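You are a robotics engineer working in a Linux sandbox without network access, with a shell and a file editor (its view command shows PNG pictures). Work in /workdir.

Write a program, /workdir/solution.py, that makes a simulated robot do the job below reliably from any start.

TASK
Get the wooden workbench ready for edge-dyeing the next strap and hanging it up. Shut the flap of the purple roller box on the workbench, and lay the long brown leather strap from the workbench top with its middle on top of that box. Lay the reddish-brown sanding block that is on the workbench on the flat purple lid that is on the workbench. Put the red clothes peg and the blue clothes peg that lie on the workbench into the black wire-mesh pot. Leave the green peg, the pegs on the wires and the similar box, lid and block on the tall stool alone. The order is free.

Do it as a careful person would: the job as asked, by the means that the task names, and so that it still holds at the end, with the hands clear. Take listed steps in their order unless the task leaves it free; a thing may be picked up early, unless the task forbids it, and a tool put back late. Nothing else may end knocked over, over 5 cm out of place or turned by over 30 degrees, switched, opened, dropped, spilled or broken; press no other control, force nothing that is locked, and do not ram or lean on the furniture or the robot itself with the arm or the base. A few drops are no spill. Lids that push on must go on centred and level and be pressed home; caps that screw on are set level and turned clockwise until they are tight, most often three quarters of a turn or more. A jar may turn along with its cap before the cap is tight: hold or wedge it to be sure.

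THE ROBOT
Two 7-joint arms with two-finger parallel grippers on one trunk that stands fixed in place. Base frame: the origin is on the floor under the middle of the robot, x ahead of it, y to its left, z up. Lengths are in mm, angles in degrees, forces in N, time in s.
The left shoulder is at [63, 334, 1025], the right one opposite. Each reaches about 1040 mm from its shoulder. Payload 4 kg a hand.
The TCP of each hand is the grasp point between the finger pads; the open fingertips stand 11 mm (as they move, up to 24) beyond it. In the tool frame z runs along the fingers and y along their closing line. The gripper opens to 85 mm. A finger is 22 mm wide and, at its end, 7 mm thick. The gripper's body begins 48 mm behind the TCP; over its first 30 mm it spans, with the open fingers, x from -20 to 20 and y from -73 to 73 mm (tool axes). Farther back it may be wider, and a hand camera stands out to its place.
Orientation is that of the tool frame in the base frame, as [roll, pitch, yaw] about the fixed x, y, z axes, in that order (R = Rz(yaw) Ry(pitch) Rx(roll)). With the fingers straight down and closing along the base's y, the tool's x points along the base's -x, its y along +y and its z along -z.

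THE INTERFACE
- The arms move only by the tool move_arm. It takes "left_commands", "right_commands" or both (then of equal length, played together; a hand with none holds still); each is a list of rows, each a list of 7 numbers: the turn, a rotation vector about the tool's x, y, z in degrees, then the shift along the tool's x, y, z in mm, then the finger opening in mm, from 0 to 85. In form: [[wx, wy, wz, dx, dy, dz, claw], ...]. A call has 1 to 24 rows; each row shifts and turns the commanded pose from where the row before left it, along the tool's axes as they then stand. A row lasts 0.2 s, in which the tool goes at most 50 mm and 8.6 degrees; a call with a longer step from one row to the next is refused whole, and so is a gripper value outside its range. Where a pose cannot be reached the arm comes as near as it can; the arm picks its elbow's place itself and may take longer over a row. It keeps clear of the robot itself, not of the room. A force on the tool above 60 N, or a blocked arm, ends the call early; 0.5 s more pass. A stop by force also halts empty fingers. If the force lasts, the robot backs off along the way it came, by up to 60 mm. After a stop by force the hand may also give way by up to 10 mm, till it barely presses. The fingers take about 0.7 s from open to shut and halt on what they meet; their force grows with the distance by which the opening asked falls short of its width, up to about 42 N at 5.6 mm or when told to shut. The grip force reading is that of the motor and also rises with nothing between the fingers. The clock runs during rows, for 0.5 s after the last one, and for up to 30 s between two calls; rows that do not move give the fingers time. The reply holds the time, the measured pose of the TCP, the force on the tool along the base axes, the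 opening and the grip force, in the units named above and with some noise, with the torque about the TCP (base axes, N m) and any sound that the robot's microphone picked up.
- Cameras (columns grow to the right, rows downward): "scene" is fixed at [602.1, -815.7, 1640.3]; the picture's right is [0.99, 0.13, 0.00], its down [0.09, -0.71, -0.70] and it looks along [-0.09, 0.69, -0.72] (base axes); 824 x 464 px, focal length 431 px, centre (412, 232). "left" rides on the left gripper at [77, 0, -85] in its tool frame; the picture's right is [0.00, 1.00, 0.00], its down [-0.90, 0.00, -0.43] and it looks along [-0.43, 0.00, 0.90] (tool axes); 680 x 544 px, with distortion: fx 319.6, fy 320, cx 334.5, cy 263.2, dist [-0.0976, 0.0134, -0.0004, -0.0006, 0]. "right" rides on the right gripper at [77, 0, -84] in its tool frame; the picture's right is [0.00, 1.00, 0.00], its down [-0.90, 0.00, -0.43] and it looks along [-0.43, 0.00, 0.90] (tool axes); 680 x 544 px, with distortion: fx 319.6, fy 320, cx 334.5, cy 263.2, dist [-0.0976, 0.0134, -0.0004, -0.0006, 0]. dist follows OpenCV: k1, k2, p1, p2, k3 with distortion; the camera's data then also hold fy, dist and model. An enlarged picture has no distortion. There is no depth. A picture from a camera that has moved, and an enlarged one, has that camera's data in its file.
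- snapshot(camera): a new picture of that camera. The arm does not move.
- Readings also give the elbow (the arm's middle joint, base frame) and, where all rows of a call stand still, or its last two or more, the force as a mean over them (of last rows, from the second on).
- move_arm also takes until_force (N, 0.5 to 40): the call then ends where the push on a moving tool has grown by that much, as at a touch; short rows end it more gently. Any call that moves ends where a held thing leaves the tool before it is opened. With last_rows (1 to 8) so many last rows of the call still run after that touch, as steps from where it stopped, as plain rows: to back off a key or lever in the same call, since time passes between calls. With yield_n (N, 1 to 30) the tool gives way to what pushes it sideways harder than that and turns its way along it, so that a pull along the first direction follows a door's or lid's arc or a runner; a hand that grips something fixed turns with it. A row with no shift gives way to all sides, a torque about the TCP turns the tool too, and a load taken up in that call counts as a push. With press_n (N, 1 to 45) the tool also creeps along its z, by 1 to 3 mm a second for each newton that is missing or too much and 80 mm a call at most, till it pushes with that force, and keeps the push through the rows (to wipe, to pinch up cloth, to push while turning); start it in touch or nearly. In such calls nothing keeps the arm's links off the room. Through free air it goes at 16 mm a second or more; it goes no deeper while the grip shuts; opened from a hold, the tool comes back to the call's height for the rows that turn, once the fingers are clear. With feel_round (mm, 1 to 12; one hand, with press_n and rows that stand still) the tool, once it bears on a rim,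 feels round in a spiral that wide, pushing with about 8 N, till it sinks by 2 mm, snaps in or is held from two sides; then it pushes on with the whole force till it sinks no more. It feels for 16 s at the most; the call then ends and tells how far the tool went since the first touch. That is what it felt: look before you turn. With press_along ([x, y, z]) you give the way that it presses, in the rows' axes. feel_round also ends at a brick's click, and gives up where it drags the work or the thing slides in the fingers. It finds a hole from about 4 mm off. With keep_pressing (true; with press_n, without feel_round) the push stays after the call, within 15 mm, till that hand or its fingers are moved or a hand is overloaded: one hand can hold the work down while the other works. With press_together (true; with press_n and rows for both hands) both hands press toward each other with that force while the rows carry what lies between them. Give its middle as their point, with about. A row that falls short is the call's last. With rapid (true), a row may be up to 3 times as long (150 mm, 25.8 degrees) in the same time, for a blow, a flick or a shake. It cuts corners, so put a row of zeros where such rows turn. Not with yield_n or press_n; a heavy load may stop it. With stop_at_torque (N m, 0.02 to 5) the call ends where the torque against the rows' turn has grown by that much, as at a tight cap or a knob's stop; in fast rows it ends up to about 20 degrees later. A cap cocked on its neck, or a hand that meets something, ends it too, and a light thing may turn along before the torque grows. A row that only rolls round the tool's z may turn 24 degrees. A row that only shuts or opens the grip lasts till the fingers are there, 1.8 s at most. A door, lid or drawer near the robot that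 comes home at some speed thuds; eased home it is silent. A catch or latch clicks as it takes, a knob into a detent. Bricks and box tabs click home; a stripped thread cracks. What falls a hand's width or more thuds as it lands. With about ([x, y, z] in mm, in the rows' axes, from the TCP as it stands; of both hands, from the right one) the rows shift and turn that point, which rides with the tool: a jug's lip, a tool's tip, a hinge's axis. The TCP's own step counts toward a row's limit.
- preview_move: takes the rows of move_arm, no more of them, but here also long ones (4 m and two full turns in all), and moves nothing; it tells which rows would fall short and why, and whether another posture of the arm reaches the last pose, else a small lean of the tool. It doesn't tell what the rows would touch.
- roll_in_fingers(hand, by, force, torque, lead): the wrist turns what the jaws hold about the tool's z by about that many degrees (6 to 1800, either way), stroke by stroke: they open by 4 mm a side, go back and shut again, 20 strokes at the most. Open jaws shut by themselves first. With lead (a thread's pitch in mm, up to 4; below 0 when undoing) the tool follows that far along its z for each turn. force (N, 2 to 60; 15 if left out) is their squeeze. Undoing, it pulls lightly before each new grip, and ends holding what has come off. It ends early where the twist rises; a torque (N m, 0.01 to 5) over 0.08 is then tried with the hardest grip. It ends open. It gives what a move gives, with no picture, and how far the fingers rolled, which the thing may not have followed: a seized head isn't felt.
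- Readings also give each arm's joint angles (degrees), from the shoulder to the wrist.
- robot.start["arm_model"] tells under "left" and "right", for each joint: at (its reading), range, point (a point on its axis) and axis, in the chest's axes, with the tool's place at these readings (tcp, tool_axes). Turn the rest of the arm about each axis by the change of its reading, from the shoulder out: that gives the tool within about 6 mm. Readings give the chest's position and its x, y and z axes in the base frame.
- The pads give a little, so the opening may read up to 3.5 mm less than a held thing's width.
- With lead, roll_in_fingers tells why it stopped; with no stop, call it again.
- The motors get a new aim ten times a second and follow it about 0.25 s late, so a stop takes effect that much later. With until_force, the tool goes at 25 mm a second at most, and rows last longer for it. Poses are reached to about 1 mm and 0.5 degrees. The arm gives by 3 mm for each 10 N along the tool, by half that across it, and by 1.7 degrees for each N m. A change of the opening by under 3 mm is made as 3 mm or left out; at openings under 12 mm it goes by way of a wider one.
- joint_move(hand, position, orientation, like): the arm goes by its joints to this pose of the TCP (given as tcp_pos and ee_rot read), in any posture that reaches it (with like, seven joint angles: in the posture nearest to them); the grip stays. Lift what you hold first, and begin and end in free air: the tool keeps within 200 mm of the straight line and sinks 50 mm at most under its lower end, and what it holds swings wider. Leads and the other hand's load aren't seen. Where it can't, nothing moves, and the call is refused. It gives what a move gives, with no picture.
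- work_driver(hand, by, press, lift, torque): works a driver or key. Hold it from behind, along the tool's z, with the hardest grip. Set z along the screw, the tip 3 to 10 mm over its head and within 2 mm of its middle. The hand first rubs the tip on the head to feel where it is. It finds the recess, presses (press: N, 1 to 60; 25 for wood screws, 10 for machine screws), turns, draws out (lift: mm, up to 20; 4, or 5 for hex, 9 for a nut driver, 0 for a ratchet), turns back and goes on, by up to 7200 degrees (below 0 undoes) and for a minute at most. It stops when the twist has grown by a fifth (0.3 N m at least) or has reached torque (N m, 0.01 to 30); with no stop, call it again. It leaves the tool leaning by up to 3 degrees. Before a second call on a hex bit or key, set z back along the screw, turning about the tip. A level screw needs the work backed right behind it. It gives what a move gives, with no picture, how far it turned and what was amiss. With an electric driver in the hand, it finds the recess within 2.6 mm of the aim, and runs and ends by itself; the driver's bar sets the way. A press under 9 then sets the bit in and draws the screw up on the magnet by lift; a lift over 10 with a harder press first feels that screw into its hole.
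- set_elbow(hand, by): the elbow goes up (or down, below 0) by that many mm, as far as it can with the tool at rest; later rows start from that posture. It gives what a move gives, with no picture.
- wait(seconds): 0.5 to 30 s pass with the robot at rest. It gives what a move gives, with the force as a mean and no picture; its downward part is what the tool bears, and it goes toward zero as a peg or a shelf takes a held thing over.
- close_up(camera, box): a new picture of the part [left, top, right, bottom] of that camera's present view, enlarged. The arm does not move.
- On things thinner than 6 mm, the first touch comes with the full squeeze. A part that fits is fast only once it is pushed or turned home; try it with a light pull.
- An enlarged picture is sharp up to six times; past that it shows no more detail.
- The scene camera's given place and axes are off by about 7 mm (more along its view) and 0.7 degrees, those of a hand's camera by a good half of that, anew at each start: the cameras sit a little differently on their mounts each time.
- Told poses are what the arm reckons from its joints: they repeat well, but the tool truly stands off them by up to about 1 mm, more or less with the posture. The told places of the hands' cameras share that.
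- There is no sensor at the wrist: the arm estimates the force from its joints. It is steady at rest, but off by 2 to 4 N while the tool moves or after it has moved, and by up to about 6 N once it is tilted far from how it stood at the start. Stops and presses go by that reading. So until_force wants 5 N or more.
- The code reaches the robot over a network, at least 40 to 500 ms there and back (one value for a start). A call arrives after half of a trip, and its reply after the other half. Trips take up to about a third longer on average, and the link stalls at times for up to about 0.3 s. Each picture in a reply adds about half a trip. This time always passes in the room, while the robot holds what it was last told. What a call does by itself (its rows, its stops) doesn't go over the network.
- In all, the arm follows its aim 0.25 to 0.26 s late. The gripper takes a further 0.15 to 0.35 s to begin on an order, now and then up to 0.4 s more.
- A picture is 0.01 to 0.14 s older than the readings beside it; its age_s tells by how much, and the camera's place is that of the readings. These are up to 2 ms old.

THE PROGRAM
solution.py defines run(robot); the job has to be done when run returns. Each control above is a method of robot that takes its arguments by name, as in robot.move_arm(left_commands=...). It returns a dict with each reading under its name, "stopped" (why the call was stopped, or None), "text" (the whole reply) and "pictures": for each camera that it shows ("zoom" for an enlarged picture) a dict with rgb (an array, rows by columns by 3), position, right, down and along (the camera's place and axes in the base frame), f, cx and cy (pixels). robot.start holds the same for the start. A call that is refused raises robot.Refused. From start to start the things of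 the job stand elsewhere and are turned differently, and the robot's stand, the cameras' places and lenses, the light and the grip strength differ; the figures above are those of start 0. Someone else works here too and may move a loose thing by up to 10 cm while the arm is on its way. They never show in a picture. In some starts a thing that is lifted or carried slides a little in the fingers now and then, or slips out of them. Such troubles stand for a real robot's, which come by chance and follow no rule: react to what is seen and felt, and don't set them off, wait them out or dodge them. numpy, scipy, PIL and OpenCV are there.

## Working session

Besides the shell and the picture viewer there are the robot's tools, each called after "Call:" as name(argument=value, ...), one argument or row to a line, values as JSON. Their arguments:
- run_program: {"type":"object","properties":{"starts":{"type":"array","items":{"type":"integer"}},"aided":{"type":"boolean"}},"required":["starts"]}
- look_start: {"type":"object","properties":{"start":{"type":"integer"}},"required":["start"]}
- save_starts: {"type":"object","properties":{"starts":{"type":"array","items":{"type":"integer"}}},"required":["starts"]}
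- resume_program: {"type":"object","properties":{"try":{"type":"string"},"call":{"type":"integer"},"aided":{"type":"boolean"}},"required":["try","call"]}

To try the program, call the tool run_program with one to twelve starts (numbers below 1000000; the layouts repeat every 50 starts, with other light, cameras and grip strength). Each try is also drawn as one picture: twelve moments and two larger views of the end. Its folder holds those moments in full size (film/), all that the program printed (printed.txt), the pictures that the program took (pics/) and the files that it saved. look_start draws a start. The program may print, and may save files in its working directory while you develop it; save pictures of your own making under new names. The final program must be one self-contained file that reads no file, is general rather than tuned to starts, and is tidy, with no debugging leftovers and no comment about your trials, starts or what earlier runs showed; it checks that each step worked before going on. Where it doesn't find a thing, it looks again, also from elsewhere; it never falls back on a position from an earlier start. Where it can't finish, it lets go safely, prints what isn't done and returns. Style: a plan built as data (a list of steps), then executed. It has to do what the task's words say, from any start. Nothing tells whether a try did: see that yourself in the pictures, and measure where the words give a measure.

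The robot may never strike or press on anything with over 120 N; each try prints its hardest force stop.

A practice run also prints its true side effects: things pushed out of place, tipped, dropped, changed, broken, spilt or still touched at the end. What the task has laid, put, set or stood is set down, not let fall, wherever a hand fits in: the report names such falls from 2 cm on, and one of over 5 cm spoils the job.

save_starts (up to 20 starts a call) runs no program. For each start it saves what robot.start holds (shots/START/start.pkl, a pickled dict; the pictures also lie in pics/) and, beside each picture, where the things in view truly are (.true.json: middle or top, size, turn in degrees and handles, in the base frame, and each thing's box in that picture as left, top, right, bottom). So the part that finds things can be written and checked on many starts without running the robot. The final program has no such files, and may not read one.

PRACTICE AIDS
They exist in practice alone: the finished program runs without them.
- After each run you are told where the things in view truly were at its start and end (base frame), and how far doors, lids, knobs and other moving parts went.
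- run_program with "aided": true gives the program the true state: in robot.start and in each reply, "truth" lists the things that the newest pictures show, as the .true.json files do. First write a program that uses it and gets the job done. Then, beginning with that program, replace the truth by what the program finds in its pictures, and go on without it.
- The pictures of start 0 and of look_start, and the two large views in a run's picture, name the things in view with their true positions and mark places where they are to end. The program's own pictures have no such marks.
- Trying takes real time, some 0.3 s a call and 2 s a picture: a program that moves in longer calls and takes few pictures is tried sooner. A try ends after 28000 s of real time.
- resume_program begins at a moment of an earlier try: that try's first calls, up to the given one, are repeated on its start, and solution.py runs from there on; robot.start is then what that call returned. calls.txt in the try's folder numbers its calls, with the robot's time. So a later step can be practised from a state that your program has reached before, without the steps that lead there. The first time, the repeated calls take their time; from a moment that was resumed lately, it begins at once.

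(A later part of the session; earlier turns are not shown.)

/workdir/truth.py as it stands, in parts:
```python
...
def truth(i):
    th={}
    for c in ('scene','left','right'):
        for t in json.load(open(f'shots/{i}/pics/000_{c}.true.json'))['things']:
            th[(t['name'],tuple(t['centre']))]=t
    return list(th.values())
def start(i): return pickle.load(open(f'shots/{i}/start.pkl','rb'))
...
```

View /workdir/pics/a.png

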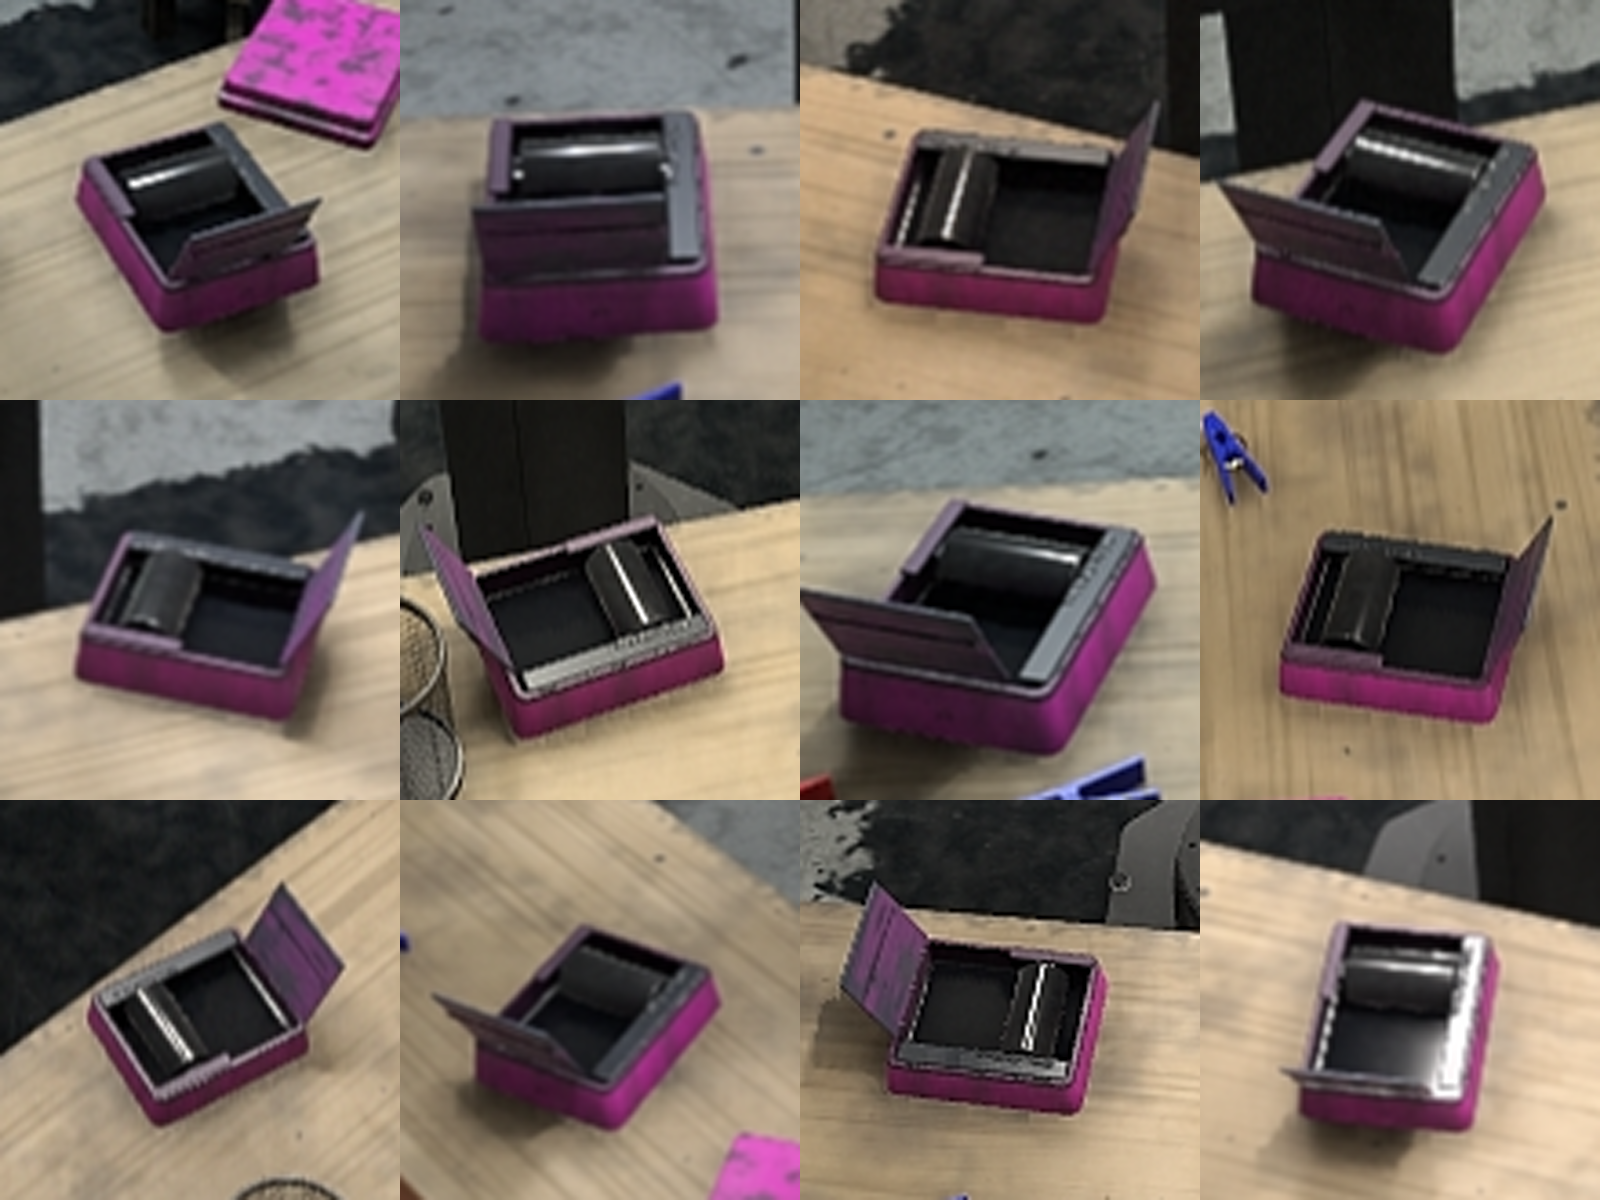

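```bash
mkdir -p /workdir/dev; cd /workdir; cat > dev/xlib.py <<'E'
import numpy as np, cv2, json, pickle, time
from scipy.spatial.transform import Rotation as Rot
np.set_printoptions(precision=1, suppress=True, linewidth=200)
def rv(v): return Rot.from_rotvec(v, degrees=True).as_matrix()
def torv(R): return Rot.from_matrix(R).as_rotvec(degrees=True)
def down(yaw, lean=0., toward=0.):
    """tool x heading yaw; fingers leaned by lean toward heading 'toward'"""
    R = rv([0,0,yaw]) @ rv([180,0,0])
    a = np.radians(toward)
    return rv(lean*np.array([np.sin(a), -np.cos(a), 0])) @ R
class X:
    def __init__(s, robot):
        s.r = robot; s.last = robot.start; s.grip = {h: robot.start[h+'_grip_width'] for h in ('left','right')}
        s.grip = {h: min(85., max(0., g)) for h, g in s.grip.items()}
        s.truth = robot.start.get('truth'); s.n=0
    def pose(s, h):
        return np.array(s.last[h+'_tcp_pos']), Rot.from_euler('xyz', s.last[h+'_ee_rot'], degrees=True).as_matrix()
    def rows(s, p0, R0, p1, R1, g, step, n=None):
        w = torv(R0.T@R1); d = p1-p0
        if n is None: n = max(1, int(np.ceil(max(np.linalg.norm(d)/step, np.linalg.norm(w)/8.4))))
        out=[]; R=R0
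        for i in range(n):
            out.append([*(w/n), *(R.T@d/n), g]); R = R@rv(w/n)
        return [[float(x) for x in r] for r in out]
    def show(s, h, tag=''):
        L=s.last
        print(tag, h, 't',L['time_s'], 'p',L[h+'_tcp_pos'],'r', L[h+'_ee_rot'],'F', L[h+'_ft_force'],'w', L[h+'_grip_width'], L[h+'_grip_force'],'q', np.round(L[h+'_joint angles']).astype(int).tolist(), L['stopped'] or '', [l for l in L['text'].split('\n') if 'sound' in l.lower() or 'heard' in l.lower()] or '')
    def go(s, h, p=None, R=None, g=None, step=45, tag='', **kw):
        p0,R0 = s.pose(h)
        p = p0 if p is None else np.array(p,float); R = R0 if R is None else R
        if g is not None: s.grip[h]=g
        rows = s.rows(p0,R0,p,R,s.grip[h],step)
        for i in range(0,len(rows),24):
            s.last = s.r.move_arm(**{h+'_commands': rows[i:i+24]}, **kw)
            if s.last['stopped']: break
        s.show(h, tag)
        return s.last
    def both(s, L, Rr, step=45, tag='', **kw):
        P={}
        for h,t in (('left',L),('right',Rr)):
            p0,R0=s.pose(h); P[h]=(p0,R0,np.array(t[0],float) if t[0] is not None else p0, t[1] if t[1] is not None else R0)
            if len(t)>2: s.grip[h]=t[2]
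        n=max(len(s.rows(*P[h],0,step)) for h in P)
        rows={h:s.rows(*P[h],s.grip[h],step,n) for h in P}
        for i in range(0,n,24):
            s.last = s.r.move_arm(**{h+'_commands': rows[h][i:i+24] for h in P}, **kw)
            if s.last['stopped']: break
        for h in P: s.show(h,tag)
    def unwind(s,h,yaw=0):
        p,R=s.pose(h); q7=s.last[h+'_joint angles'][6]
        sign = -1 if q7>0 else 1
        rows=[[0,0,sign*22.5*s.dir7(h),0,0,0,s.grip[h]]]*8
        s.last=s.r.move_arm(**{h+'_commands':rows}); s.show(h,'unwind')
    def dir7(s,h): return 1 if h=='left' else -1
    def snap(s,c): return s.r.snapshot(camera=c)['pictures'][c]
    def zoom(s, pt, half=60, cam='scene'):
        P = s.r.start['pictures'].get(cam) if cam=='scene' and 'scene' in s.r.start['pictures'] else s.snap(cam)
        d=np.array(pt)-P['position']; z=d@P['along']
        u=P['cx']+P['f']*(d@P['right'])/z; v=P['cy']+P['f']*(d@P['down'])/z
        return s.r.close_up(camera=cam, box=[int(u-half*1.5),int(v-half),int(u+half*1.5),int(v+half)])
    def thing(s,name,k=0):
        T=s.truth['things'] if isinstance(s.truth,dict) else s.truth
        return [t for t in T if t['name']==name][k]
E
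cat > dev/e1.py <<'E'
def run(robot):
    x=X(robot)
    print(type(x.truth))
    x.unwind('left'); x.unwind('right')
    print(x.last['text']); print({k:type(v).__name__ for k,v in x.last.items()}, x.last['pictures'].keys())
    x.both(([620,330,1080],down(0,15,0)),([620,-250,1080],down(0,15,0)))
    x.snap('left'); x.snap('right'); x.snap('scene')
    # peg close
    x.go('right',[690,-299,900],down(90),g=40)
    x.snap('right')
    x.go('right',[690,-299,900],down(90),g=0)
    x.snap('right')
    x.zoom([690,-299,930],60)
    x.go('right',[620,-250,1080],down(0,15,0),g=85)
    # strap pinch
    r=robot.preview_move(left_commands=x.rows(*x.pose('left'),np.array([785.,330,815]),down(90),40,1000,1)); print(r['text'])
    x.go('left',[783,330,860],down(90),g=40)
    x.snap('left')
    x.go('left',[783,330,835],down(90))
    x.go('left',[783,330,805],down(90),step=3,until_force=6)
    print(x.last['text'])
    x.snap('left')
    p,R=x.pose('left')
    x.go('left',p+[0,0,2],R)
    x.go('left',g=0)
    x.snap('left')
    x.go('left',p+[-20,0,60],R,step=15)
    x.snap('left'); x.snap('scene'); x.zoom([783,330,830],50)
    x.go('left',p+[-60,0,200],R,step=25)
    x.snap('scene')
E
cat dev/xlib.py dev/e1.py > solution.py
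```

```text
(no output)
```

Call:
run_program(
  starts=[5],
  aided=true,
)

```text
start 5: the program ran to its end; ended at 32 s after 27 calls; force stops 0; side effects: bench strap is still touched; picture: runs/003_start5/film.png
truly, at the start (base frame, mm): sanding block middle [521.0, 353.0, 808.0], turned -96.0 degrees; roller box lid middle [595.0, 154.0, 810.0], turned 164.0 degrees; clothes peg middle [690.0, -179.0, 806.0], turned -43.0 degrees; pen pot middle [532.0, -224.0, 849.0], turned -82.0 degrees; clothes peg middle [690.0, -299.0, 806.0], turned -44.0 degrees; roller box flap middle [587.0, -130.0, 858.0], turned to 115.0 degrees (shut 0.0, open 115.0); 19 mm leather strap middle [786.0, 85.0, 801.0], its own corners [[770.0, -71.0, 801.0], [804.0, -355.0, 801.0], [804.0, 525.0, 801.0], [785.0, 525.0, 801.0]], 100% lying open; roller box middle [542.0, -83.0, 816.0], turned 141.0 degrees; dye roller middle [524.0, -69.0, 821.0], turned to -0.0 degrees (shut 0.0, open 360.0); peg jaw middle [695.0, -180.0, 806.0], turned to -0.0 degrees (shut 0.0, open 27.0); peg jaw middle [695.0, -300.0, 806.0], turned to -0.0 degrees (shut 0.0, open 27.0)
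truly, at the end (base frame, mm): sanding block middle [521.0, 353.0, 808.0], turned -96.0 degrees; roller box lid middle [595.0, 154.0, 810.0], turned 164.0 degrees; clothes peg middle [690.0, -179.0, 806.0], turned -43.0 degrees; pen pot middle [532.0, -224.0, 849.0], turned -82.0 degrees; clothes peg middle [690.0, -299.0, 806.0], turned -44.0 degrees; roller box flap middle [587.0, -130.0, 858.0], turned to 115.0 degrees (shut 0.0, open 115.0); 19 mm leather strap middle [746.0, 137.0, 868.0], its own corners [[742.0, 24.0, 801.0], [815.0, -253.0, 801.0], [748.0, 430.0, 858.0], [729.0, 431.0, 858.0]], 93% lying open; roller box middle [542.0, -83.0, 816.0], turned 141.0 degrees; peg jaw middle [695.0, -300.0, 806.0], turned to -0.0 degrees (shut 0.0, open 27.0); peg jaw middle [695.0, -180.0, 806.0], turned to -0.0 degrees (shut 0.0, open 27.0); batch card middle [890.0, 460.0, 800.0], its own corners [[852.0, 524.0, 800.0], [852.0, 396.0, 800.0], [928.0, 396.0, 800.0], [928.0, 523.0, 800.0]], 100% lying open; rubber stamp middle [975.0, 350.0, 839.0], turned 90.0 degrees; dye roller middle [524.0, -69.0, 821.0], turned to -0.0 degrees (shut 0.0, open 360.0); water pot middle [1030.0, 215.0, 843.0], turned 0.0 degrees; sponge middle [890.0, -200.0, 816.0]; leather offcut middle [790.0, -450.0, 801.0], its own corners [[820.0, -471.0, 801.0], [826.0, -453.0, 801.0], [760.0, -429.0, 801.0], [754.0, -447.0, 801.0]], 100% lying open
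truly, parts that move: roller box flap turns from 0 (shut) to 115 (open) degrees: 115 at the start, 115 to 115 on the way, 115 at the end; dye roller turns from 0 (shut) to 360 (open) degrees: -0 at the start, -0 to -0 on the way, -0 at the end; peg jaw turns from 0 (shut) to 27 (open) degrees: -0 at the start, -0 to -0 on the way, -0 at the end; peg jaw turns from 0 (shut) to 27 (open) degrees: -0 at the start, -0 to -0 on the way, -0 at the end; desk fan vanes turns from 0 (shut) to 180 (open) degrees: 0 at the start, 0 to 0 on the way, 0 at the end; peg jaw turns from 0 (shut) to 27 (open) degrees: -0 at the start, -0 to -0 on the way, -0 at the end
0.2 q [28, 28, 48, 74, -25, 73, 19]  
 right t 10.0 p [620.2, -248.5, 1080.5] r [179.8, -15.1, 0.1] F [-0.4, -0.6, -1.2] w 85.3 0.1 q [20, 24, 17, 71, -6, 70, -4]  
 right t 13.4 p [689.4, -299.4, 899.7] r [-179.8, 0.0, 90.4] F [-0.7, 0.1, 0.5] w 40.0 0.1 q [2, 51, -3, 54, 2, 75, 86]  
 right t 14.9 p [690.6, -298.7, 900.0] r [179.7, 0.2, 89.7] F [-0.1, -0.5, 0.4] w 0.0 25.7 q [2, 51, -3, 54, 2, 75, 86]  
 right t 18.1 p [619.5, -251.4, 1081.2] r [-179.6, -15.1, -0.1] F [0.3, -0.1, 0.5] w 85.3 0.1 q [19, 24, 16, 72, -6, 70, -4]  
every row is in reach
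 left t 21.6 p [782.5, 330.9, 860.5] r [179.7, -0.3, 90.3] F [0.3, -1.8, -0.3] w 40.0 0.1 q [1, 77, 55, 2, -54, 101, -90]  
 left t 22.8 p [783.9, 330.2, 835.0] r [-179.9, 0.1, 89.8] F [0.3, -1.1, -1.6] w 40.0 0.0 q [2, 78, 57, 6, -56, 98, -87]  
 left t 25.0 p [783.8, 329.4, 822.7] r [-179.8, 0.1, 89.8] F [-1.1, -0.2, -0.3] w 39.7 0.0 q [4, 78, 58, 10, -57, 96, -85] stopped in row 8 (left hand): the force on the tool changed by as much as was asked; the commanded pose now lies on the row's line, as far along as the tool got 
time_s: 25.0
left_tcp_pos: [783.8, 329.4, 822.7]
left_ee_rot: [-179.8, 0.1, 89.8]
left_ft_force: [-1.1, -0.2, -0.3]
left_wrist_torque: [0.01, -0.26, -0.14]
left_grip_width: 39.7
left_grip_force: 0.0
left_joint angles: [4.1, 78.5, 58.4, 10.1, -57.1, 96.4, -85.3]
left_elbow: [472.9, 309.1, 1104.0]
right_tcp_pos: [619.7, -250.9, 1080.3]
right_ee_rot: [-179.6, -15.0, 0.1]
right_ft_force: [-0.3, -0.3, 0.1]
right_wrist_torque: [0.1, -0.04, 0.17]
right_grip_width: 85.3
right_grip_force: 0.0
right_joint angles: [18.9, 24.4, 16.3, 71.5, -6.2, 70.1, -3.4]
right_elbow: [227.8, -279.1, 1407.0]
left joints allow a turn about the tool's z of: [260.0, -90.0]
chest position: [0.1, 0.0, 1024.8]
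chest axes: [[1.0, 0.0, 0.0], [0.0, 1.0, 0.0], [0.0, 0.0, 1.0]]
stopped in row 8 (left hand): the force on the tool changed by as much as was asked; the commanded pose now lies on the row's line, as far along as the tool got
 left t 26.0 p [783.8, 329.3, 823.9] r [-179.7, 0.2, 89.8] F [0.6, -1.5, -1.8] w 40.0 0.1 q [4, 78, 58, 10, -57, 96, -85]  
 left t 27.6 p [783.5, 329.7, 825.0] r [-179.7, 0.1, 89.8] F [0.4, -0.5, -0.6] w 2.9 33.5 q [4, 78, 58, 10, -57, 97, -85]  
 left t 29.5 p [764.0, 329.0, 882.6] r [-179.9, 0.1, 89.9] F [0.0, -0.4, -1.5] w 2.9 33.4 q [8, 71, 58, 22, -54, 97, -80]  
 left t 31.8 p [723.3, 330.3, 1021.9] r [-179.9, 0.2, 89.9] F [0.0, -0.2, -2.1] w 2.9 33.9 q [6, 61, 56, 14, -52, 111, -84]
```

```bash
cd /workdir; head -c 3000 runs/003_start5/printed.txt; ls runs/003_start5 runs/003_start5/pics | grep -v json | tr '\n' ' '; cat runs/003_start5/calls.txt | cut -c1-150 | head -30
```

```text
<class 'list'>
unwind left t 3.7 p [363.7, 95.1, 1180.0] r [-179.8, 0.0, 0.3] F [0.5, -0.8, -0.8] w 85.3 0.0 q [73, 12, 47, 72, -8, 100, -28]  
unwind right t 7.2 p [392.6, -239.5, 1124.9] r [-179.9, 0.1, -0.3] F [0.0, 0.8, 0.1] w 85.3 0.1 q [29, 4, 16, 88, -1, 88, -14]  
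time_s: 7.2
left_tcp_pos: [363.8, 95.3, 1180.1]
left_ee_rot: [-179.8, 0.0, 0.0]
left_ft_force: [0.2, 0.0, -0.7]
left_wrist_torque: [0.03, -0.13, 0.07]
left_grip_width: 85.3
left_grip_force: 0.0
left_joint angles: [72.8, 11.8, 46.7, 71.7, -8.4, 100.1, -28.2]
left_elbow: [94.0, 245.9, 1436.0]
right_tcp_pos: [392.6, -239.5, 1124.9]
right_ee_rot: [-179.9, 0.1, -0.3]
right_ft_force: [0.0, 0.8, 0.1]
right_wrist_torque: [-0.07, -0.04, 0.13]
right_grip_width: 85.3
right_grip_force: 0.1
right_joint angles: [29.3, 3.9, 15.8, 88.0, -1.2, 88.3, -13.9]
right_elbow: [89.1, -319.9, 1443.9]
right joints allow a turn about the tool's z of: [160.0, -190.0]
chest position: [0.1, 0.0, 1024.8]
chest axes: [[1.0, 0.0, 0.0], [0.0, 1.0, 0.0], [0.0, 0.0, 1.0]]
{'stopped': 'NoneType', 'text': 'str', 'time_s': 'float', 'left_tcp_pos': 'list', 'left_ee_rot': 'list', 'left_ft_force': 'list', 'left_wrist_torque': 'list', 'left_grip_width': 'float', 'left_grip_force': 'float', 'left_joint angles': 'list', 'left_elbow': 'list', 'right_tcp_pos': 'list', 'right_ee_rot': 'list', 'right_ft_force': 'list', 'right_wrist_torque': 'list', 'right_grip_width': 'float', 'right_grip_force': 'float', 'right_joint angles': 'list', 'right_elbow': 'list', "right joints allow a turn about the tool's z of": 'list', 'chest position': 'list', 'chest axes': 'list', 'truth': 'list', 'pictures': 'dict'} dict_keys([])
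 left t 10.0 p [620.2, 330.4, 1079.1] r [179.7, -14.9, 0.0] F [-1.7, -2.4, -1.1] w 85.3 0.2 q [28, 28, 48, 74, -25, 73, 19]  
 right t 10.0 p [620.2, -248.5, 1080.5] r [179.8, -15.1, 0.1] F [-0.4, -0.6, -1.2] w 85.3 0.1 q [20, 24, 17, 71, -6, 70, -4]  
 right t 13.4 p [689.4, -299.4, 899.7] r [-179.8, 0.0, 90.4] F [-0.7, 0.1, 0.5] w 40.0 0.1 q [2, 51, -3, 54, 2, 75, 86]  
 right t 14.9 p [690.6, -298.7, 900.0] r [179.7, 0.2, 89.7] F [-0.1, -0.5, 0.4] w 0.0 25.7 q [2, 51, -3, 54, 2, 75, 86]  
 right t 18.1 p [619.5, -251.4, 1081.2] r [-179.6, -15.1, -0.1] F [0.3, -0.1, 0.5] w 85.3 0.1 q [19, 24, 16, 72, -6, 70, -4]  
every row is in reach
 left t 21.6 p [782.5, 330.9, 860.5] r [179.7, -0.3, 90.3] F [0.3, -1.8, -0.3] w 40.0 0.1 q [1, 77, 55, 2, -54, 101, -90]  
 left t 22.8 p [783.9, 330.2, 835.0] r [-179.9, 0.1, 89.8] F [0.3, -1.1, -1.6] w 40.0 0.0 q [2, 78, 57, 6, -56, 98, -87]  
 left t 25.0 p [783.8, 329.4, 822.7] r [-179.8, 0.1, 89.8] F [-1.1, -0.2, -0.3] w 39.7 0.0 q [4, 78, 58, 10, -57, 96, -85] stopped in row 8 (left hand): the force on the tool changed by as much as was asked; the commanded pose now lies on the row's line, as far along as the tool got 
time_s: 25.0
left_tcp_pos: [783.8, 329.4, 822.7]
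left_ee_rot: [-179.8, 0.1, 89.8]
left_ft_force: [-1.1, -0.2, -0.3]
left_wrist_torque: [0.01, -0.26, -0.14]
left_grruns/003_start5: calls.txt film film.png pics printed.txt solution.py  runs/003_start5/pics: 000_left.png 000_right.png 000_scene.png 005_left.png 006_right.png 007_scene.png 009_right.png 011_right.png 012_zoom.png 017_left.png 021_left.png 024_left.png 026_left.png 027_scene.png 028_zoom.png 030_scene.png 1 3.7 s move_arm
2 7.2 s move_arm
3 10.0 s move_arm
4 10.1 s snapshot
5 10.3 s snapshot
6 10.5 s snapshot
7 13.4 s move_arm
8 13.5 s snapshot
9 14.9 s move_arm
10 15.0 s snapshot
11 15.2 s close_up
12 18.1 s move_arm
13 18.2 s preview_move
14 21.6 s move_arm
15 21.7 s snapshot
16 22.8 s move_arm
17 25.0 s move_arm
18 25.1 s snapshot
19 26.0 s move_arm
20 27.6 s move_arm
21 27.8 s snapshot
22 29.5 s move_arm
23 29.6 s snapshot
24 29.8 s snapshot
25 29.9 s close_up
26 31.8 s move_arm
27 31.9 s snapshot
```

View /workdir/runs/003_start5/film.png

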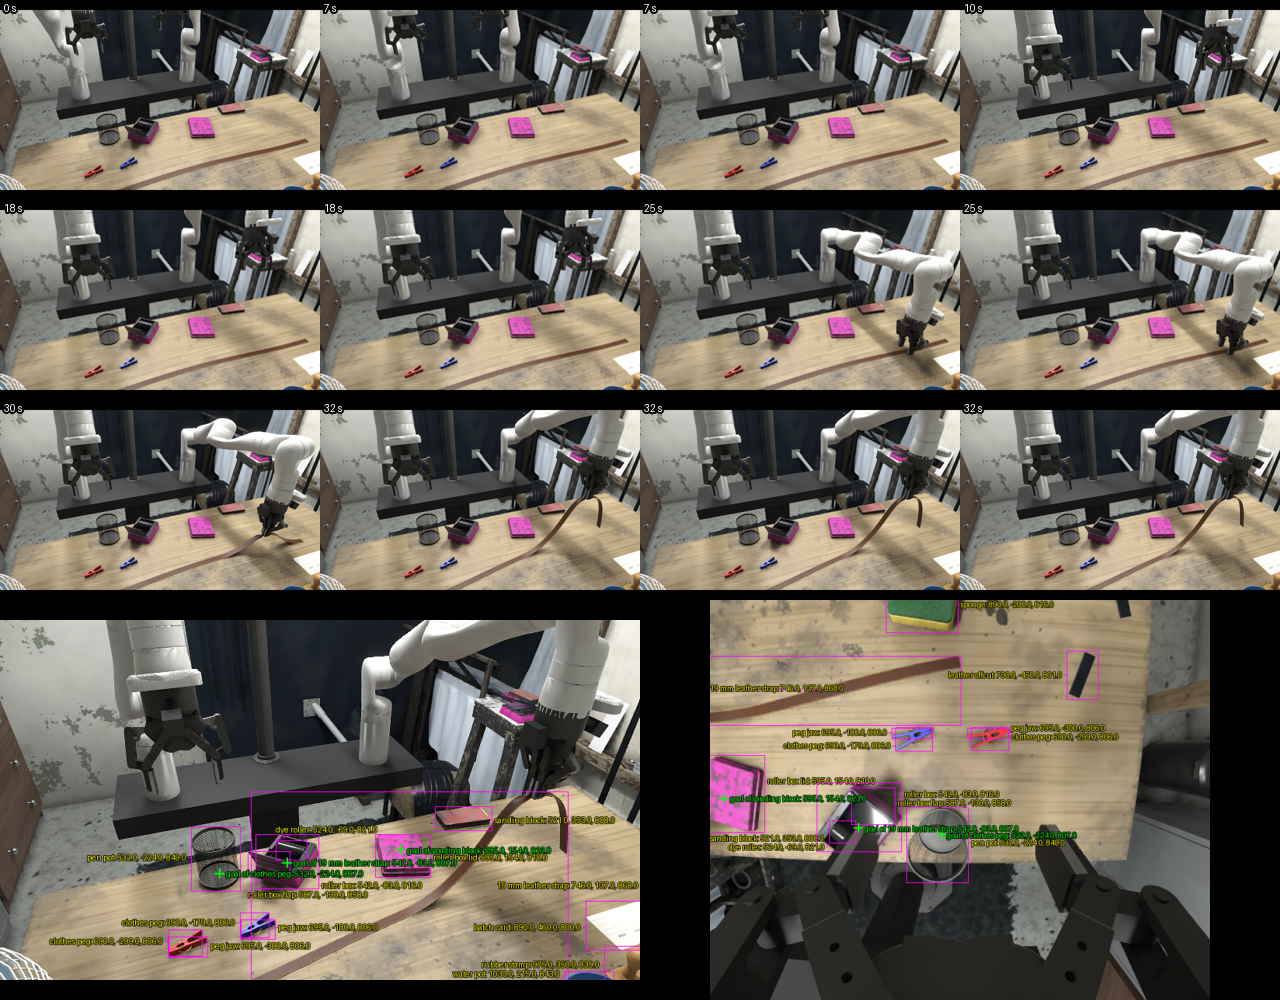

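```bash
cd /workdir; cat > mont.py <<'E'
import sys,cv2,numpy as np,glob
# mont.py dir cols width n1 n2 ...
d=sys.argv[1]; cols=int(sys.argv[2]); W=int(sys.argv[3]); ims=[]
for n in sys.argv[4:]:
    f=sorted(glob.glob(f'{d}/pics/{int(n):03d}_*.png') if n.isdigit() else glob.glob(f'{d}/{n}'))
    for g in f:
        im=cv2.imread(g); im=cv2.resize(im,(W,int(im.shape[0]*W/im.shape[1])),interpolation=cv2.INTER_AREA)
        cv2.putText(im,g.split('/')[-1][:-4],(4,14),0,0.5,(0,255,255),1); ims.append(im)
rows=[]
for k in range(0,len(ims),cols):
    r=ims[k:k+cols]; H=max(i.shape[0] for i in r)
    r=[cv2.copyMakeBorder(i,0,H-i.shape[0],0,0,0) for i in r]+[np.zeros((H,W,3),np.uint8)]*(cols-len(r))
    rows.append(np.hstack(r))
cv2.imwrite('pics/a.png',np.vstack(rows))
E
python3 mont.py runs/003_start5 3 600 5 6 11 12 21 24 26 28 30
```

```text
(no output)
```

View /workdir/pics/a.png

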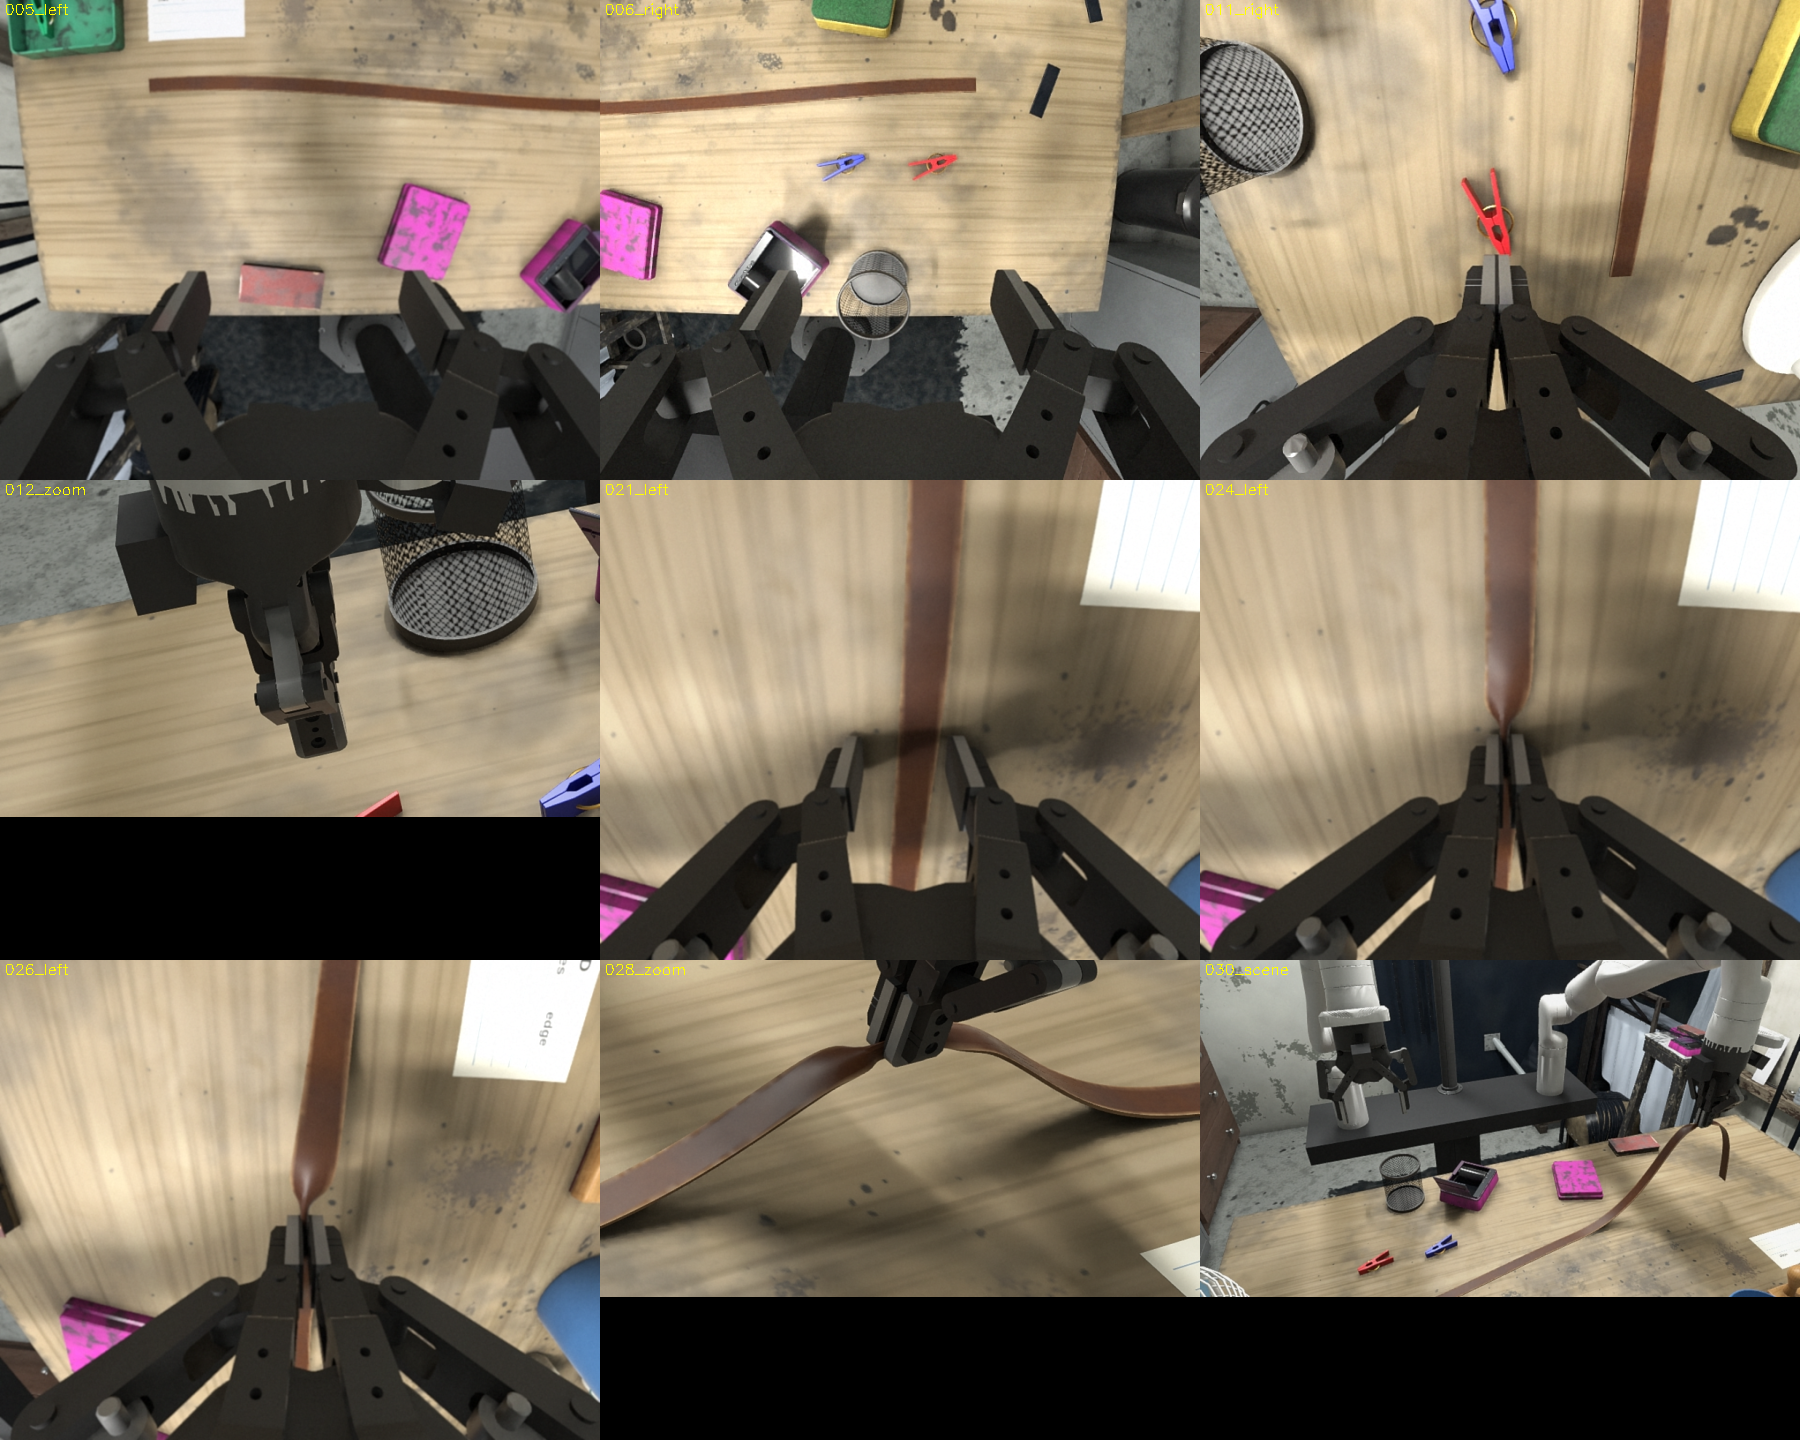

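```bash
cd /workdir; cat >> dev/xlib.py <<'E'
def ext(w): return 24-57.15*(1-np.sqrt(1-((w/2-6)/57.15)**2))
def low(R,w):
    c=np.array([[sx*11,sy*(w/2+t),ext(w)] for sx in(-1,1) for sy in(-1,1) for t in(0,7)])@R.T
    return c[np.argmin(c[:,2])]
E
cat > dev/e2.py <<'E'
def run(robot):
    x=X(robot)
    x.unwind('left'); x.unwind('right')
    x.both(([620,330,1080],down(0,15,0)),([620,-250,1080],down(0,15,0)))
    # B: along pinch, right hand
    h='right'; R=down(0,24,0); w=40
    tgt=np.array([894.,-290,803])
    off=R@[-8,0,ext(w)]
    p=tgt-off; p[2]=803-low(R,w)[2]
    x.go(h,p+[-10,0,60],R,g=w); x.go(h,p+[0,0,8],R); x.snap(h)
    x.go(h,p+[0,0,-10],R,step=3,until_force=6)
    x.last=robot.move_arm(right_commands=[[0,0,0,0,0,0,w]]*2+[[0,0,0,0,0,0,0]]*6,press_n=10); x.grip[h]=0; x.show(h,'pinch')
    x.snap(h)
    q,_=x.pose(h); x.go(h,q+[-10,0,60],R,step=15); x.snap(h); x.zoom(tgt+[0,0,30],40)
    # A: across pinch, left hand
    h='left'; R=down(90,24,0); w=32
    tgt=np.array([894.,440,801])
    off=R@[0,0,ext(w)]
    p=tgt-off; p[2]=800-low(R,w)[2]
    x.go(h,p+[-10,0,60],R,g=w); x.go(h,p+[0,0,8],R); x.snap(h)
    x.go(h,p+[0,0,-10],R,step=3,until_force=6)
    x.last=robot.move_arm(left_commands=[[0,0,0,0,0,0,w]]*2+[[0,0,0,0,0,0,0]]*6,press_n=10); x.grip[h]=0; x.show(h,'pinch')
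    x.snap(h)
    q,_=x.pose(h); x.go(h,q+[-10,0,60],R,step=15); x.snap(h); x.zoom(tgt+[0,0,30],40)
E
cat dev/xlib.py dev/e2.py > solution.py
```

```text
(no output)
```

Call:
run_program(
  starts=[9],
  aided=true,
)

```text
start 9: the program crashed; ended at 21 s after 12 calls; force stops 0; side effects: bench strap is still touched; picture: runs/004_start9/film.png
truly, at the start (base frame, mm): sanding block middle [821.0, 167.0, 808.0], turned 69.0 degrees; roller box lid middle [640.0, 248.0, 810.0], turned 94.0 degrees; clothes peg middle [790.0, -179.0, 806.0], turned -43.0 degrees; pen pot middle [699.0, -178.0, 849.0], turned -90.0 degrees; clothes peg middle [790.0, -299.0, 806.0], turned -45.0 degrees; roller box flap middle [642.0, -122.0, 858.0], turned to 115.0 degrees (shut 0.0, open 115.0); 19 mm leather strap middle [886.0, 85.0, 801.0], its own corners [[870.0, -71.0, 801.0], [904.0, -355.0, 801.0], [904.0, 525.0, 801.0], [885.0, 525.0, 801.0]], 100% lying open; roller box middle [640.0, -57.0, 816.0], turned 98.0 degrees; dye roller middle [636.0, -34.0, 821.0], turned to -0.0 degrees (shut 0.0, open 360.0)
truly, at the end (base frame, mm): sanding block middle [821.0, 167.0, 808.0], turned 69.0 degrees; roller box lid middle [640.0, 248.0, 810.0], turned 94.0 degrees; clothes peg middle [790.0, -179.0, 806.0], turned -43.0 degrees; pen pot middle [699.0, -178.0, 849.0], turned -90.0 degrees; clothes peg middle [790.0, -299.0, 806.0], turned -45.0 degrees; roller box flap middle [642.0, -122.0, 858.0], turned to 115.0 degrees (shut 0.0, open 115.0); 19 mm leather strap middle [888.0, 61.0, 806.0], its own corners [[872.0, -100.0, 801.0], [898.0, -307.0, 800.0], [909.0, 496.0, 801.0], [890.0, 496.0, 801.0]], 100% lying open; roller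 box middle [640.0, -57.0, 816.0], turned 98.0 degrees; peg jaw middle [795.0, -300.0, 806.0], turned to -0.0 degrees (shut 0.0, open 27.0); sponge middle [990.0, -200.0, 816.0]; peg jaw middle [795.0, -180.0, 806.0], turned to -0.0 degrees (shut 0.0, open 27.0); leather offcut middle [890.0, -450.0, 801.0], its own corners [[920.0, -471.0, 801.0], [926.0, -453.0, 801.0], [860.0, -429.0, 801.0], [854.0, -447.0, 801.0]], 100% lying open; desk fan middle [1135.0, -380.0, 999.0], turned 0.0 degrees; wooden edge slicker middle [1048.0, -90.0, 813.0], turned 92.0 degrees; leather offcut middle [1030.0, -510.0, 801.0], its own corners [[1076.0, -508.0, 801.0], [1071.0, -489.0, 801.0], [984.0, -512.0, 801.0], [989.0, -531.0, 801.0]], 100% lying open; dye brush middle [1115.0, -135.0, 806.0], turned 88.0 degrees
truly, parts that move: roller box flap turns from 0 (shut) to 115 (open) degrees: 115 at the start, 115 to 115 on the way, 115 at the end; dye roller turns from 0 (shut) to 360 (open) degrees: -0 at the start, -0 to -0 on the way, -0 at the end; peg jaw turns from 0 (shut) to 27 (open) degrees: -0 at the start, -0 to -0 on the way, -0 at the end; peg jaw turns from 0 (shut) to 27 (open) degrees: -0 at the start, -0 to -0 on the way, -0 at the end
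unwind left t 3.4 p [331.6, 550.4, 1141.9] r [-179.9, -0.1, -0.4] F [-0.8, 0.4, 0.3] w 85.2 0.1 q [-98, 24, -90, 82, 25, 97, 12]  
unwind right t 7.0 p [399.4, -228.1, 1142.1] r [-179.8, -0.1, -0.1] F [0.9, 0.5, -1.2] w 85.2 0.0 q [37, 5, 23, 84, -2, 91, -14]  
 left t 9.5 p [620.0, 329.0, 1078.8] r [179.9, -14.4, 0.2] F [-1.3, 0.4, 0.1] w 85.2 0.0 q [-33, 36, -64, 70, 39, 79, -26]  
 right t 9.5 p [620.1, -248.6, 1080.8] r [179.6, -14.8, 0.4] F [-0.6, 0.8, -0.2] w 85.2 0.1 q [24, 25, 24, 71, -10, 71, -1]  
 right t 12.0 p [882.7, -290.2, 888.6] r [-179.7, -24.1, -0.1] F [0.0, 0.6, -1.3] w 40.0 0.1 q [8, 66, 20, 30, -20, 62, 3]  
 right t 13.1 p [893.0, -290.2, 837.1] r [179.8, -24.3, 0.2] F [-0.5, 1.4, 0.7] w 40.0 0.1 q [8, 70, 20, 29, -20, 58, 3]  
 right t 15.4 p [893.2, -289.8, 827.6] r [179.8, -24.2, 0.2] F [0.0, 1.5, 1.5] w 40.0 0.1 q [8, 71, 20, 29, -20, 57, 3] stopped in row 7 (right hand): the force on the tool changed by as much as was asked; the commanded pose now lies on the row's line, as far along as the tool got 
pinch right t 18.6 p [898.6, -288.6, 828.6] r [-179.9, -24.7, 0.1] F [-2.4, 1.6, 10.3] w 2.8 19.4 q [7, 72, 20, 27, -20, 58, 2]  
 right t 20.6 p [887.7, -289.6, 877.4] r [180.0, -23.4, -0.4] F [0.7, 0.5, -1.6] w 2.8 20.2 q [7, 69, 20, 25, -19, 64, 1]  
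Traceback (most recent call last):
  File "solution.py", line 81, in run
    q,_=x.pose(h); x.go(h,q+[-10,0,60],R,step=15); x.snap(h); x.zoom(tgt+[0,0,30],40)
                                                              ~~~~~~^^^^^^^^^^^^^^^^^
  File "solution.py", line 60, in zoom
    return s.r.close_up(camera=cam, box=[int(u-half*1.5),int(v-half),int(u+half*1.5),int(v+half)])
           ~~~~~~~~~~~~^^^^^^^^^^^^^^^^^^^^^^^^^^^^^^^^^^^^^^^^^^^^^^^^^^^^^^^^^^^^^^^^^^^^^^^^^^^
Refused: 505 is not a number from 0 to 464
```

```bash
cd /workdir; python3 - <<'E'
s=open('dev/xlib.py').read()
s=s.replace("        return s.r.close_up(","        H,W=P['rgb'].shape[:2]; u=np.clip(u,half*1.5,W-half*1.5); v=np.clip(v,half,H-half)\n        return s.r.close_up(")
open('dev/xlib.py','w').write(s)
E
cat dev/xlib.py dev/e2.py > solution.py
```

```text
(no output)
```

Call:
run_program(
  starts=[17],
  aided=true,
)

```text
start 17: the program ran to its end; ended at 37 s after 21 calls; force stops 0; side effects: bench strap is still touched; picture: runs/005_start17/film.png
truly, at the start (base frame, mm): sanding block middle [676.0, 315.0, 808.0], turned 37.0 degrees; roller box lid middle [648.0, 56.0, 810.0], turned 78.0 degrees; clothes peg middle [790.0, -179.0, 806.0], turned -43.0 degrees; pen pot middle [651.0, -326.0, 849.0], turned 28.0 degrees; clothes peg middle [790.0, -299.0, 806.0], turned -45.0 degrees; roller box flap middle [647.0, -221.0, 858.0], turned to 115.0 degrees (shut 0.0, open 115.0); 19 mm leather strap middle [886.0, 85.0, 801.0], its own corners [[870.0, -71.0, 801.0], [904.0, -355.0, 801.0], [904.0, 525.0, 801.0], [885.0, 525.0, 801.0]], 100% lying open; roller box middle [657.0, -157.0, 816.0], turned 88.0 degrees
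truly, at the end (base frame, mm): sanding block middle [676.0, 315.0, 808.0], turned 37.0 degrees; roller box lid middle [648.0, 56.0, 810.0], turned 78.0 degrees; clothes peg middle [790.0, -179.0, 806.0], turned -43.0 degrees; pen pot middle [651.0, -326.0, 849.0], turned 28.0 degrees; clothes peg middle [790.0, -299.0, 806.0], turned -45.0 degrees; roller box flap middle [647.0, -221.0, 858.0], turned to 115.0 degrees (shut 0.0, open 115.0); 19 mm leather strap middle [888.0, 61.0, 806.0], its own corners [[867.0, -99.0, 801.0], [890.0, -310.0, 800.0], [922.0, 495.0, 801.0], [903.0, 496.0, 801.0]], 100% lying open; roller box middle [657.0, -157.0, 816.0], turned 88.0 degrees; peg jaw middle [795.0, -300.0, 806.0], turned to -0.0 degrees (shut 0.0, open 27.0); batch card middle [990.0, 460.0, 800.0], its own corners [[952.0, 524.0, 800.0], [952.0, 396.0, 800.0], [1028.0, 396.0, 800.0], [1028.0, 523.0, 800.0]], 100% lying open; sponge middle [990.0, -200.0, 816.0]; peg jaw middle [795.0, -180.0, 806.0], turned to -0.0 degrees (shut 0.0, open 27.0); leather offcut middle [890.0, -450.0, 801.0], its own corners [[920.0, -471.0, 801.0], [926.0, -453.0, 801.0], [860.0, -429.0, 801.0], [854.0, -447.0, 801.0]], 100% lying open; rubber stamp middle [1075.0, 350.0, 839.0], turned 90.0 degrees; peg tray middle [995.0, 630.0, 812.0], turned 0.0 degrees; buckle middle [1102.0, 494.0, 806.0], turned -14.0 degrees
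truly, parts that move: roller box flap turns from 0 (shut) to 115 (open) degrees: 115 at the start, 115 to 115 on the way, 115 at the end; dye roller turns from 0 (shut) to 360 (open) degrees: -0 at the start, -0 to -0 on the way, -0 at the end; peg jaw turns from 0 (shut) to 27 (open) degrees: -0 at the start, -0 to -0 on the way, -0 at the end; peg jaw turns from 0 (shut) to 27 (open) degrees: -0 at the start, -0 to -0 on the way, -0 at the end
unwind left t 3.8 p [362.6, 99.1, 1181.1] r [180.0, 0.0, 0.0] F [0.5, -1.3, -1.4] w 85.0 0.2 q [68, 10, 41, 72, -7, 100, -29]  
unwind right t 7.7 p [320.5, -197.3, 1216.1] r [-180.0, -0.1, -0.1] F [0.4, -1.7, 0.1] w 85.0 0.0 q [44, -2, 16, 77, 1, 105, -28]  
 left t 11.0 p [619.1, 330.3, 1081.2] r [-179.8, -14.9, 0.1] F [0.4, -0.2, -0.3] w 85.0 0.1 q [26, 27, 44, 73, -22, 73, 16]  
 right t 11.0 p [619.0, -248.6, 1080.3] r [-179.8, -14.8, 0.1] F [1.4, 0.4, -0.8] w 85.0 0.0 q [23, 25, 22, 72, -9, 71, -2]  
 right t 14.1 p [883.6, -291.2, 887.7] r [-180.0, -24.1, 0.0] F [-0.7, -1.3, -1.1] w 39.9 0.1 q [7, 66, 18, 29, -17, 62, 2]  
 right t 15.3 p [892.3, -290.3, 837.1] r [-179.9, -24.2, 0.0] F [0.1, 0.4, -1.4] w 40.2 0.1 q [7, 70, 17, 29, -17, 58, 2]  
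 right t 17.9 p [892.7, -290.2, 826.8] r [179.8, -24.2, 0.1] F [-0.9, 0.3, 0.1] w 40.2 0.1 q [7, 71, 17, 30, -17, 56, 2] stopped in row 7 (right hand): the force on the tool changed by as much as was asked; the commanded pose now lies on the row's line, as far along as the tool got 
pinch right t 20.8 p [899.0, -290.2, 827.8] r [179.7, -24.4, 0.1] F [-5.0, -0.2, 9.2] w 2.8 29.5 q [6, 72, 17, 26, -17, 58, 1]  
 right t 22.9 p [887.5, -290.1, 876.0] r [-179.8, -23.3, -0.1] F [1.9, 1.6, -3.2] w 2.4 29.8 q [6, 69, 17, 25, -16, 64, 1]  
 left t 26.8 p [874.6, 440.7, 890.0] r [156.0, 0.0, 90.3] F [-0.1, -1.3, 1.2] w 31.5 0.1 q [1, 69, 52, 30, -56, 69, -67]  
 left t 28.7 p [885.4, 439.9, 839.6] r [155.9, -0.1, 89.7] F [0.5, -1.7, -0.6] w 31.5 0.1 q [1, 73, 50, 29, -56, 65, -66]  
 left t 31.1 p [884.2, 439.8, 829.3] r [156.0, 0.0, 89.7] F [1.9, -0.4, 1.4] w 31.5 0.3 q [1, 74, 49, 30, -56, 64, -66] stopped in row 7 (left hand): the force on the tool changed by as much as was asked; the commanded pose now lies on the row's line, as far along as the tool got 
pinch left t 34.0 p [890.6, 439.8, 822.8] r [155.8, 0.0, 90.1] F [-3.9, -0.3, 7.3] w 0.0 23.5 q [0, 75, 49, 27, -56, 64, -68]  
 left t 36.1 p [880.7, 440.5, 874.9] r [156.2, 0.0, 90.1] F [1.0, -0.5, 0.8] w 0.0 24.4 q [0, 71, 49, 27, -54, 68, -68]
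```

```bash
cd /workdir; ls runs/005_start17/pics | grep png | tr '\n' ' '; python3 mont.py runs/005_start17 3 520 'pics/0[0-9][1-9]_right.png' 'pics/01*_left.png' 'pics/02*_left.png' 'pics/*zoom.png'
```

```text
000_left.png 000_right.png 000_scene.png 008_right.png 012_right.png 014_right.png 015_zoom.png 019_left.png 023_left.png 025_left.png 026_zoom.png 
```

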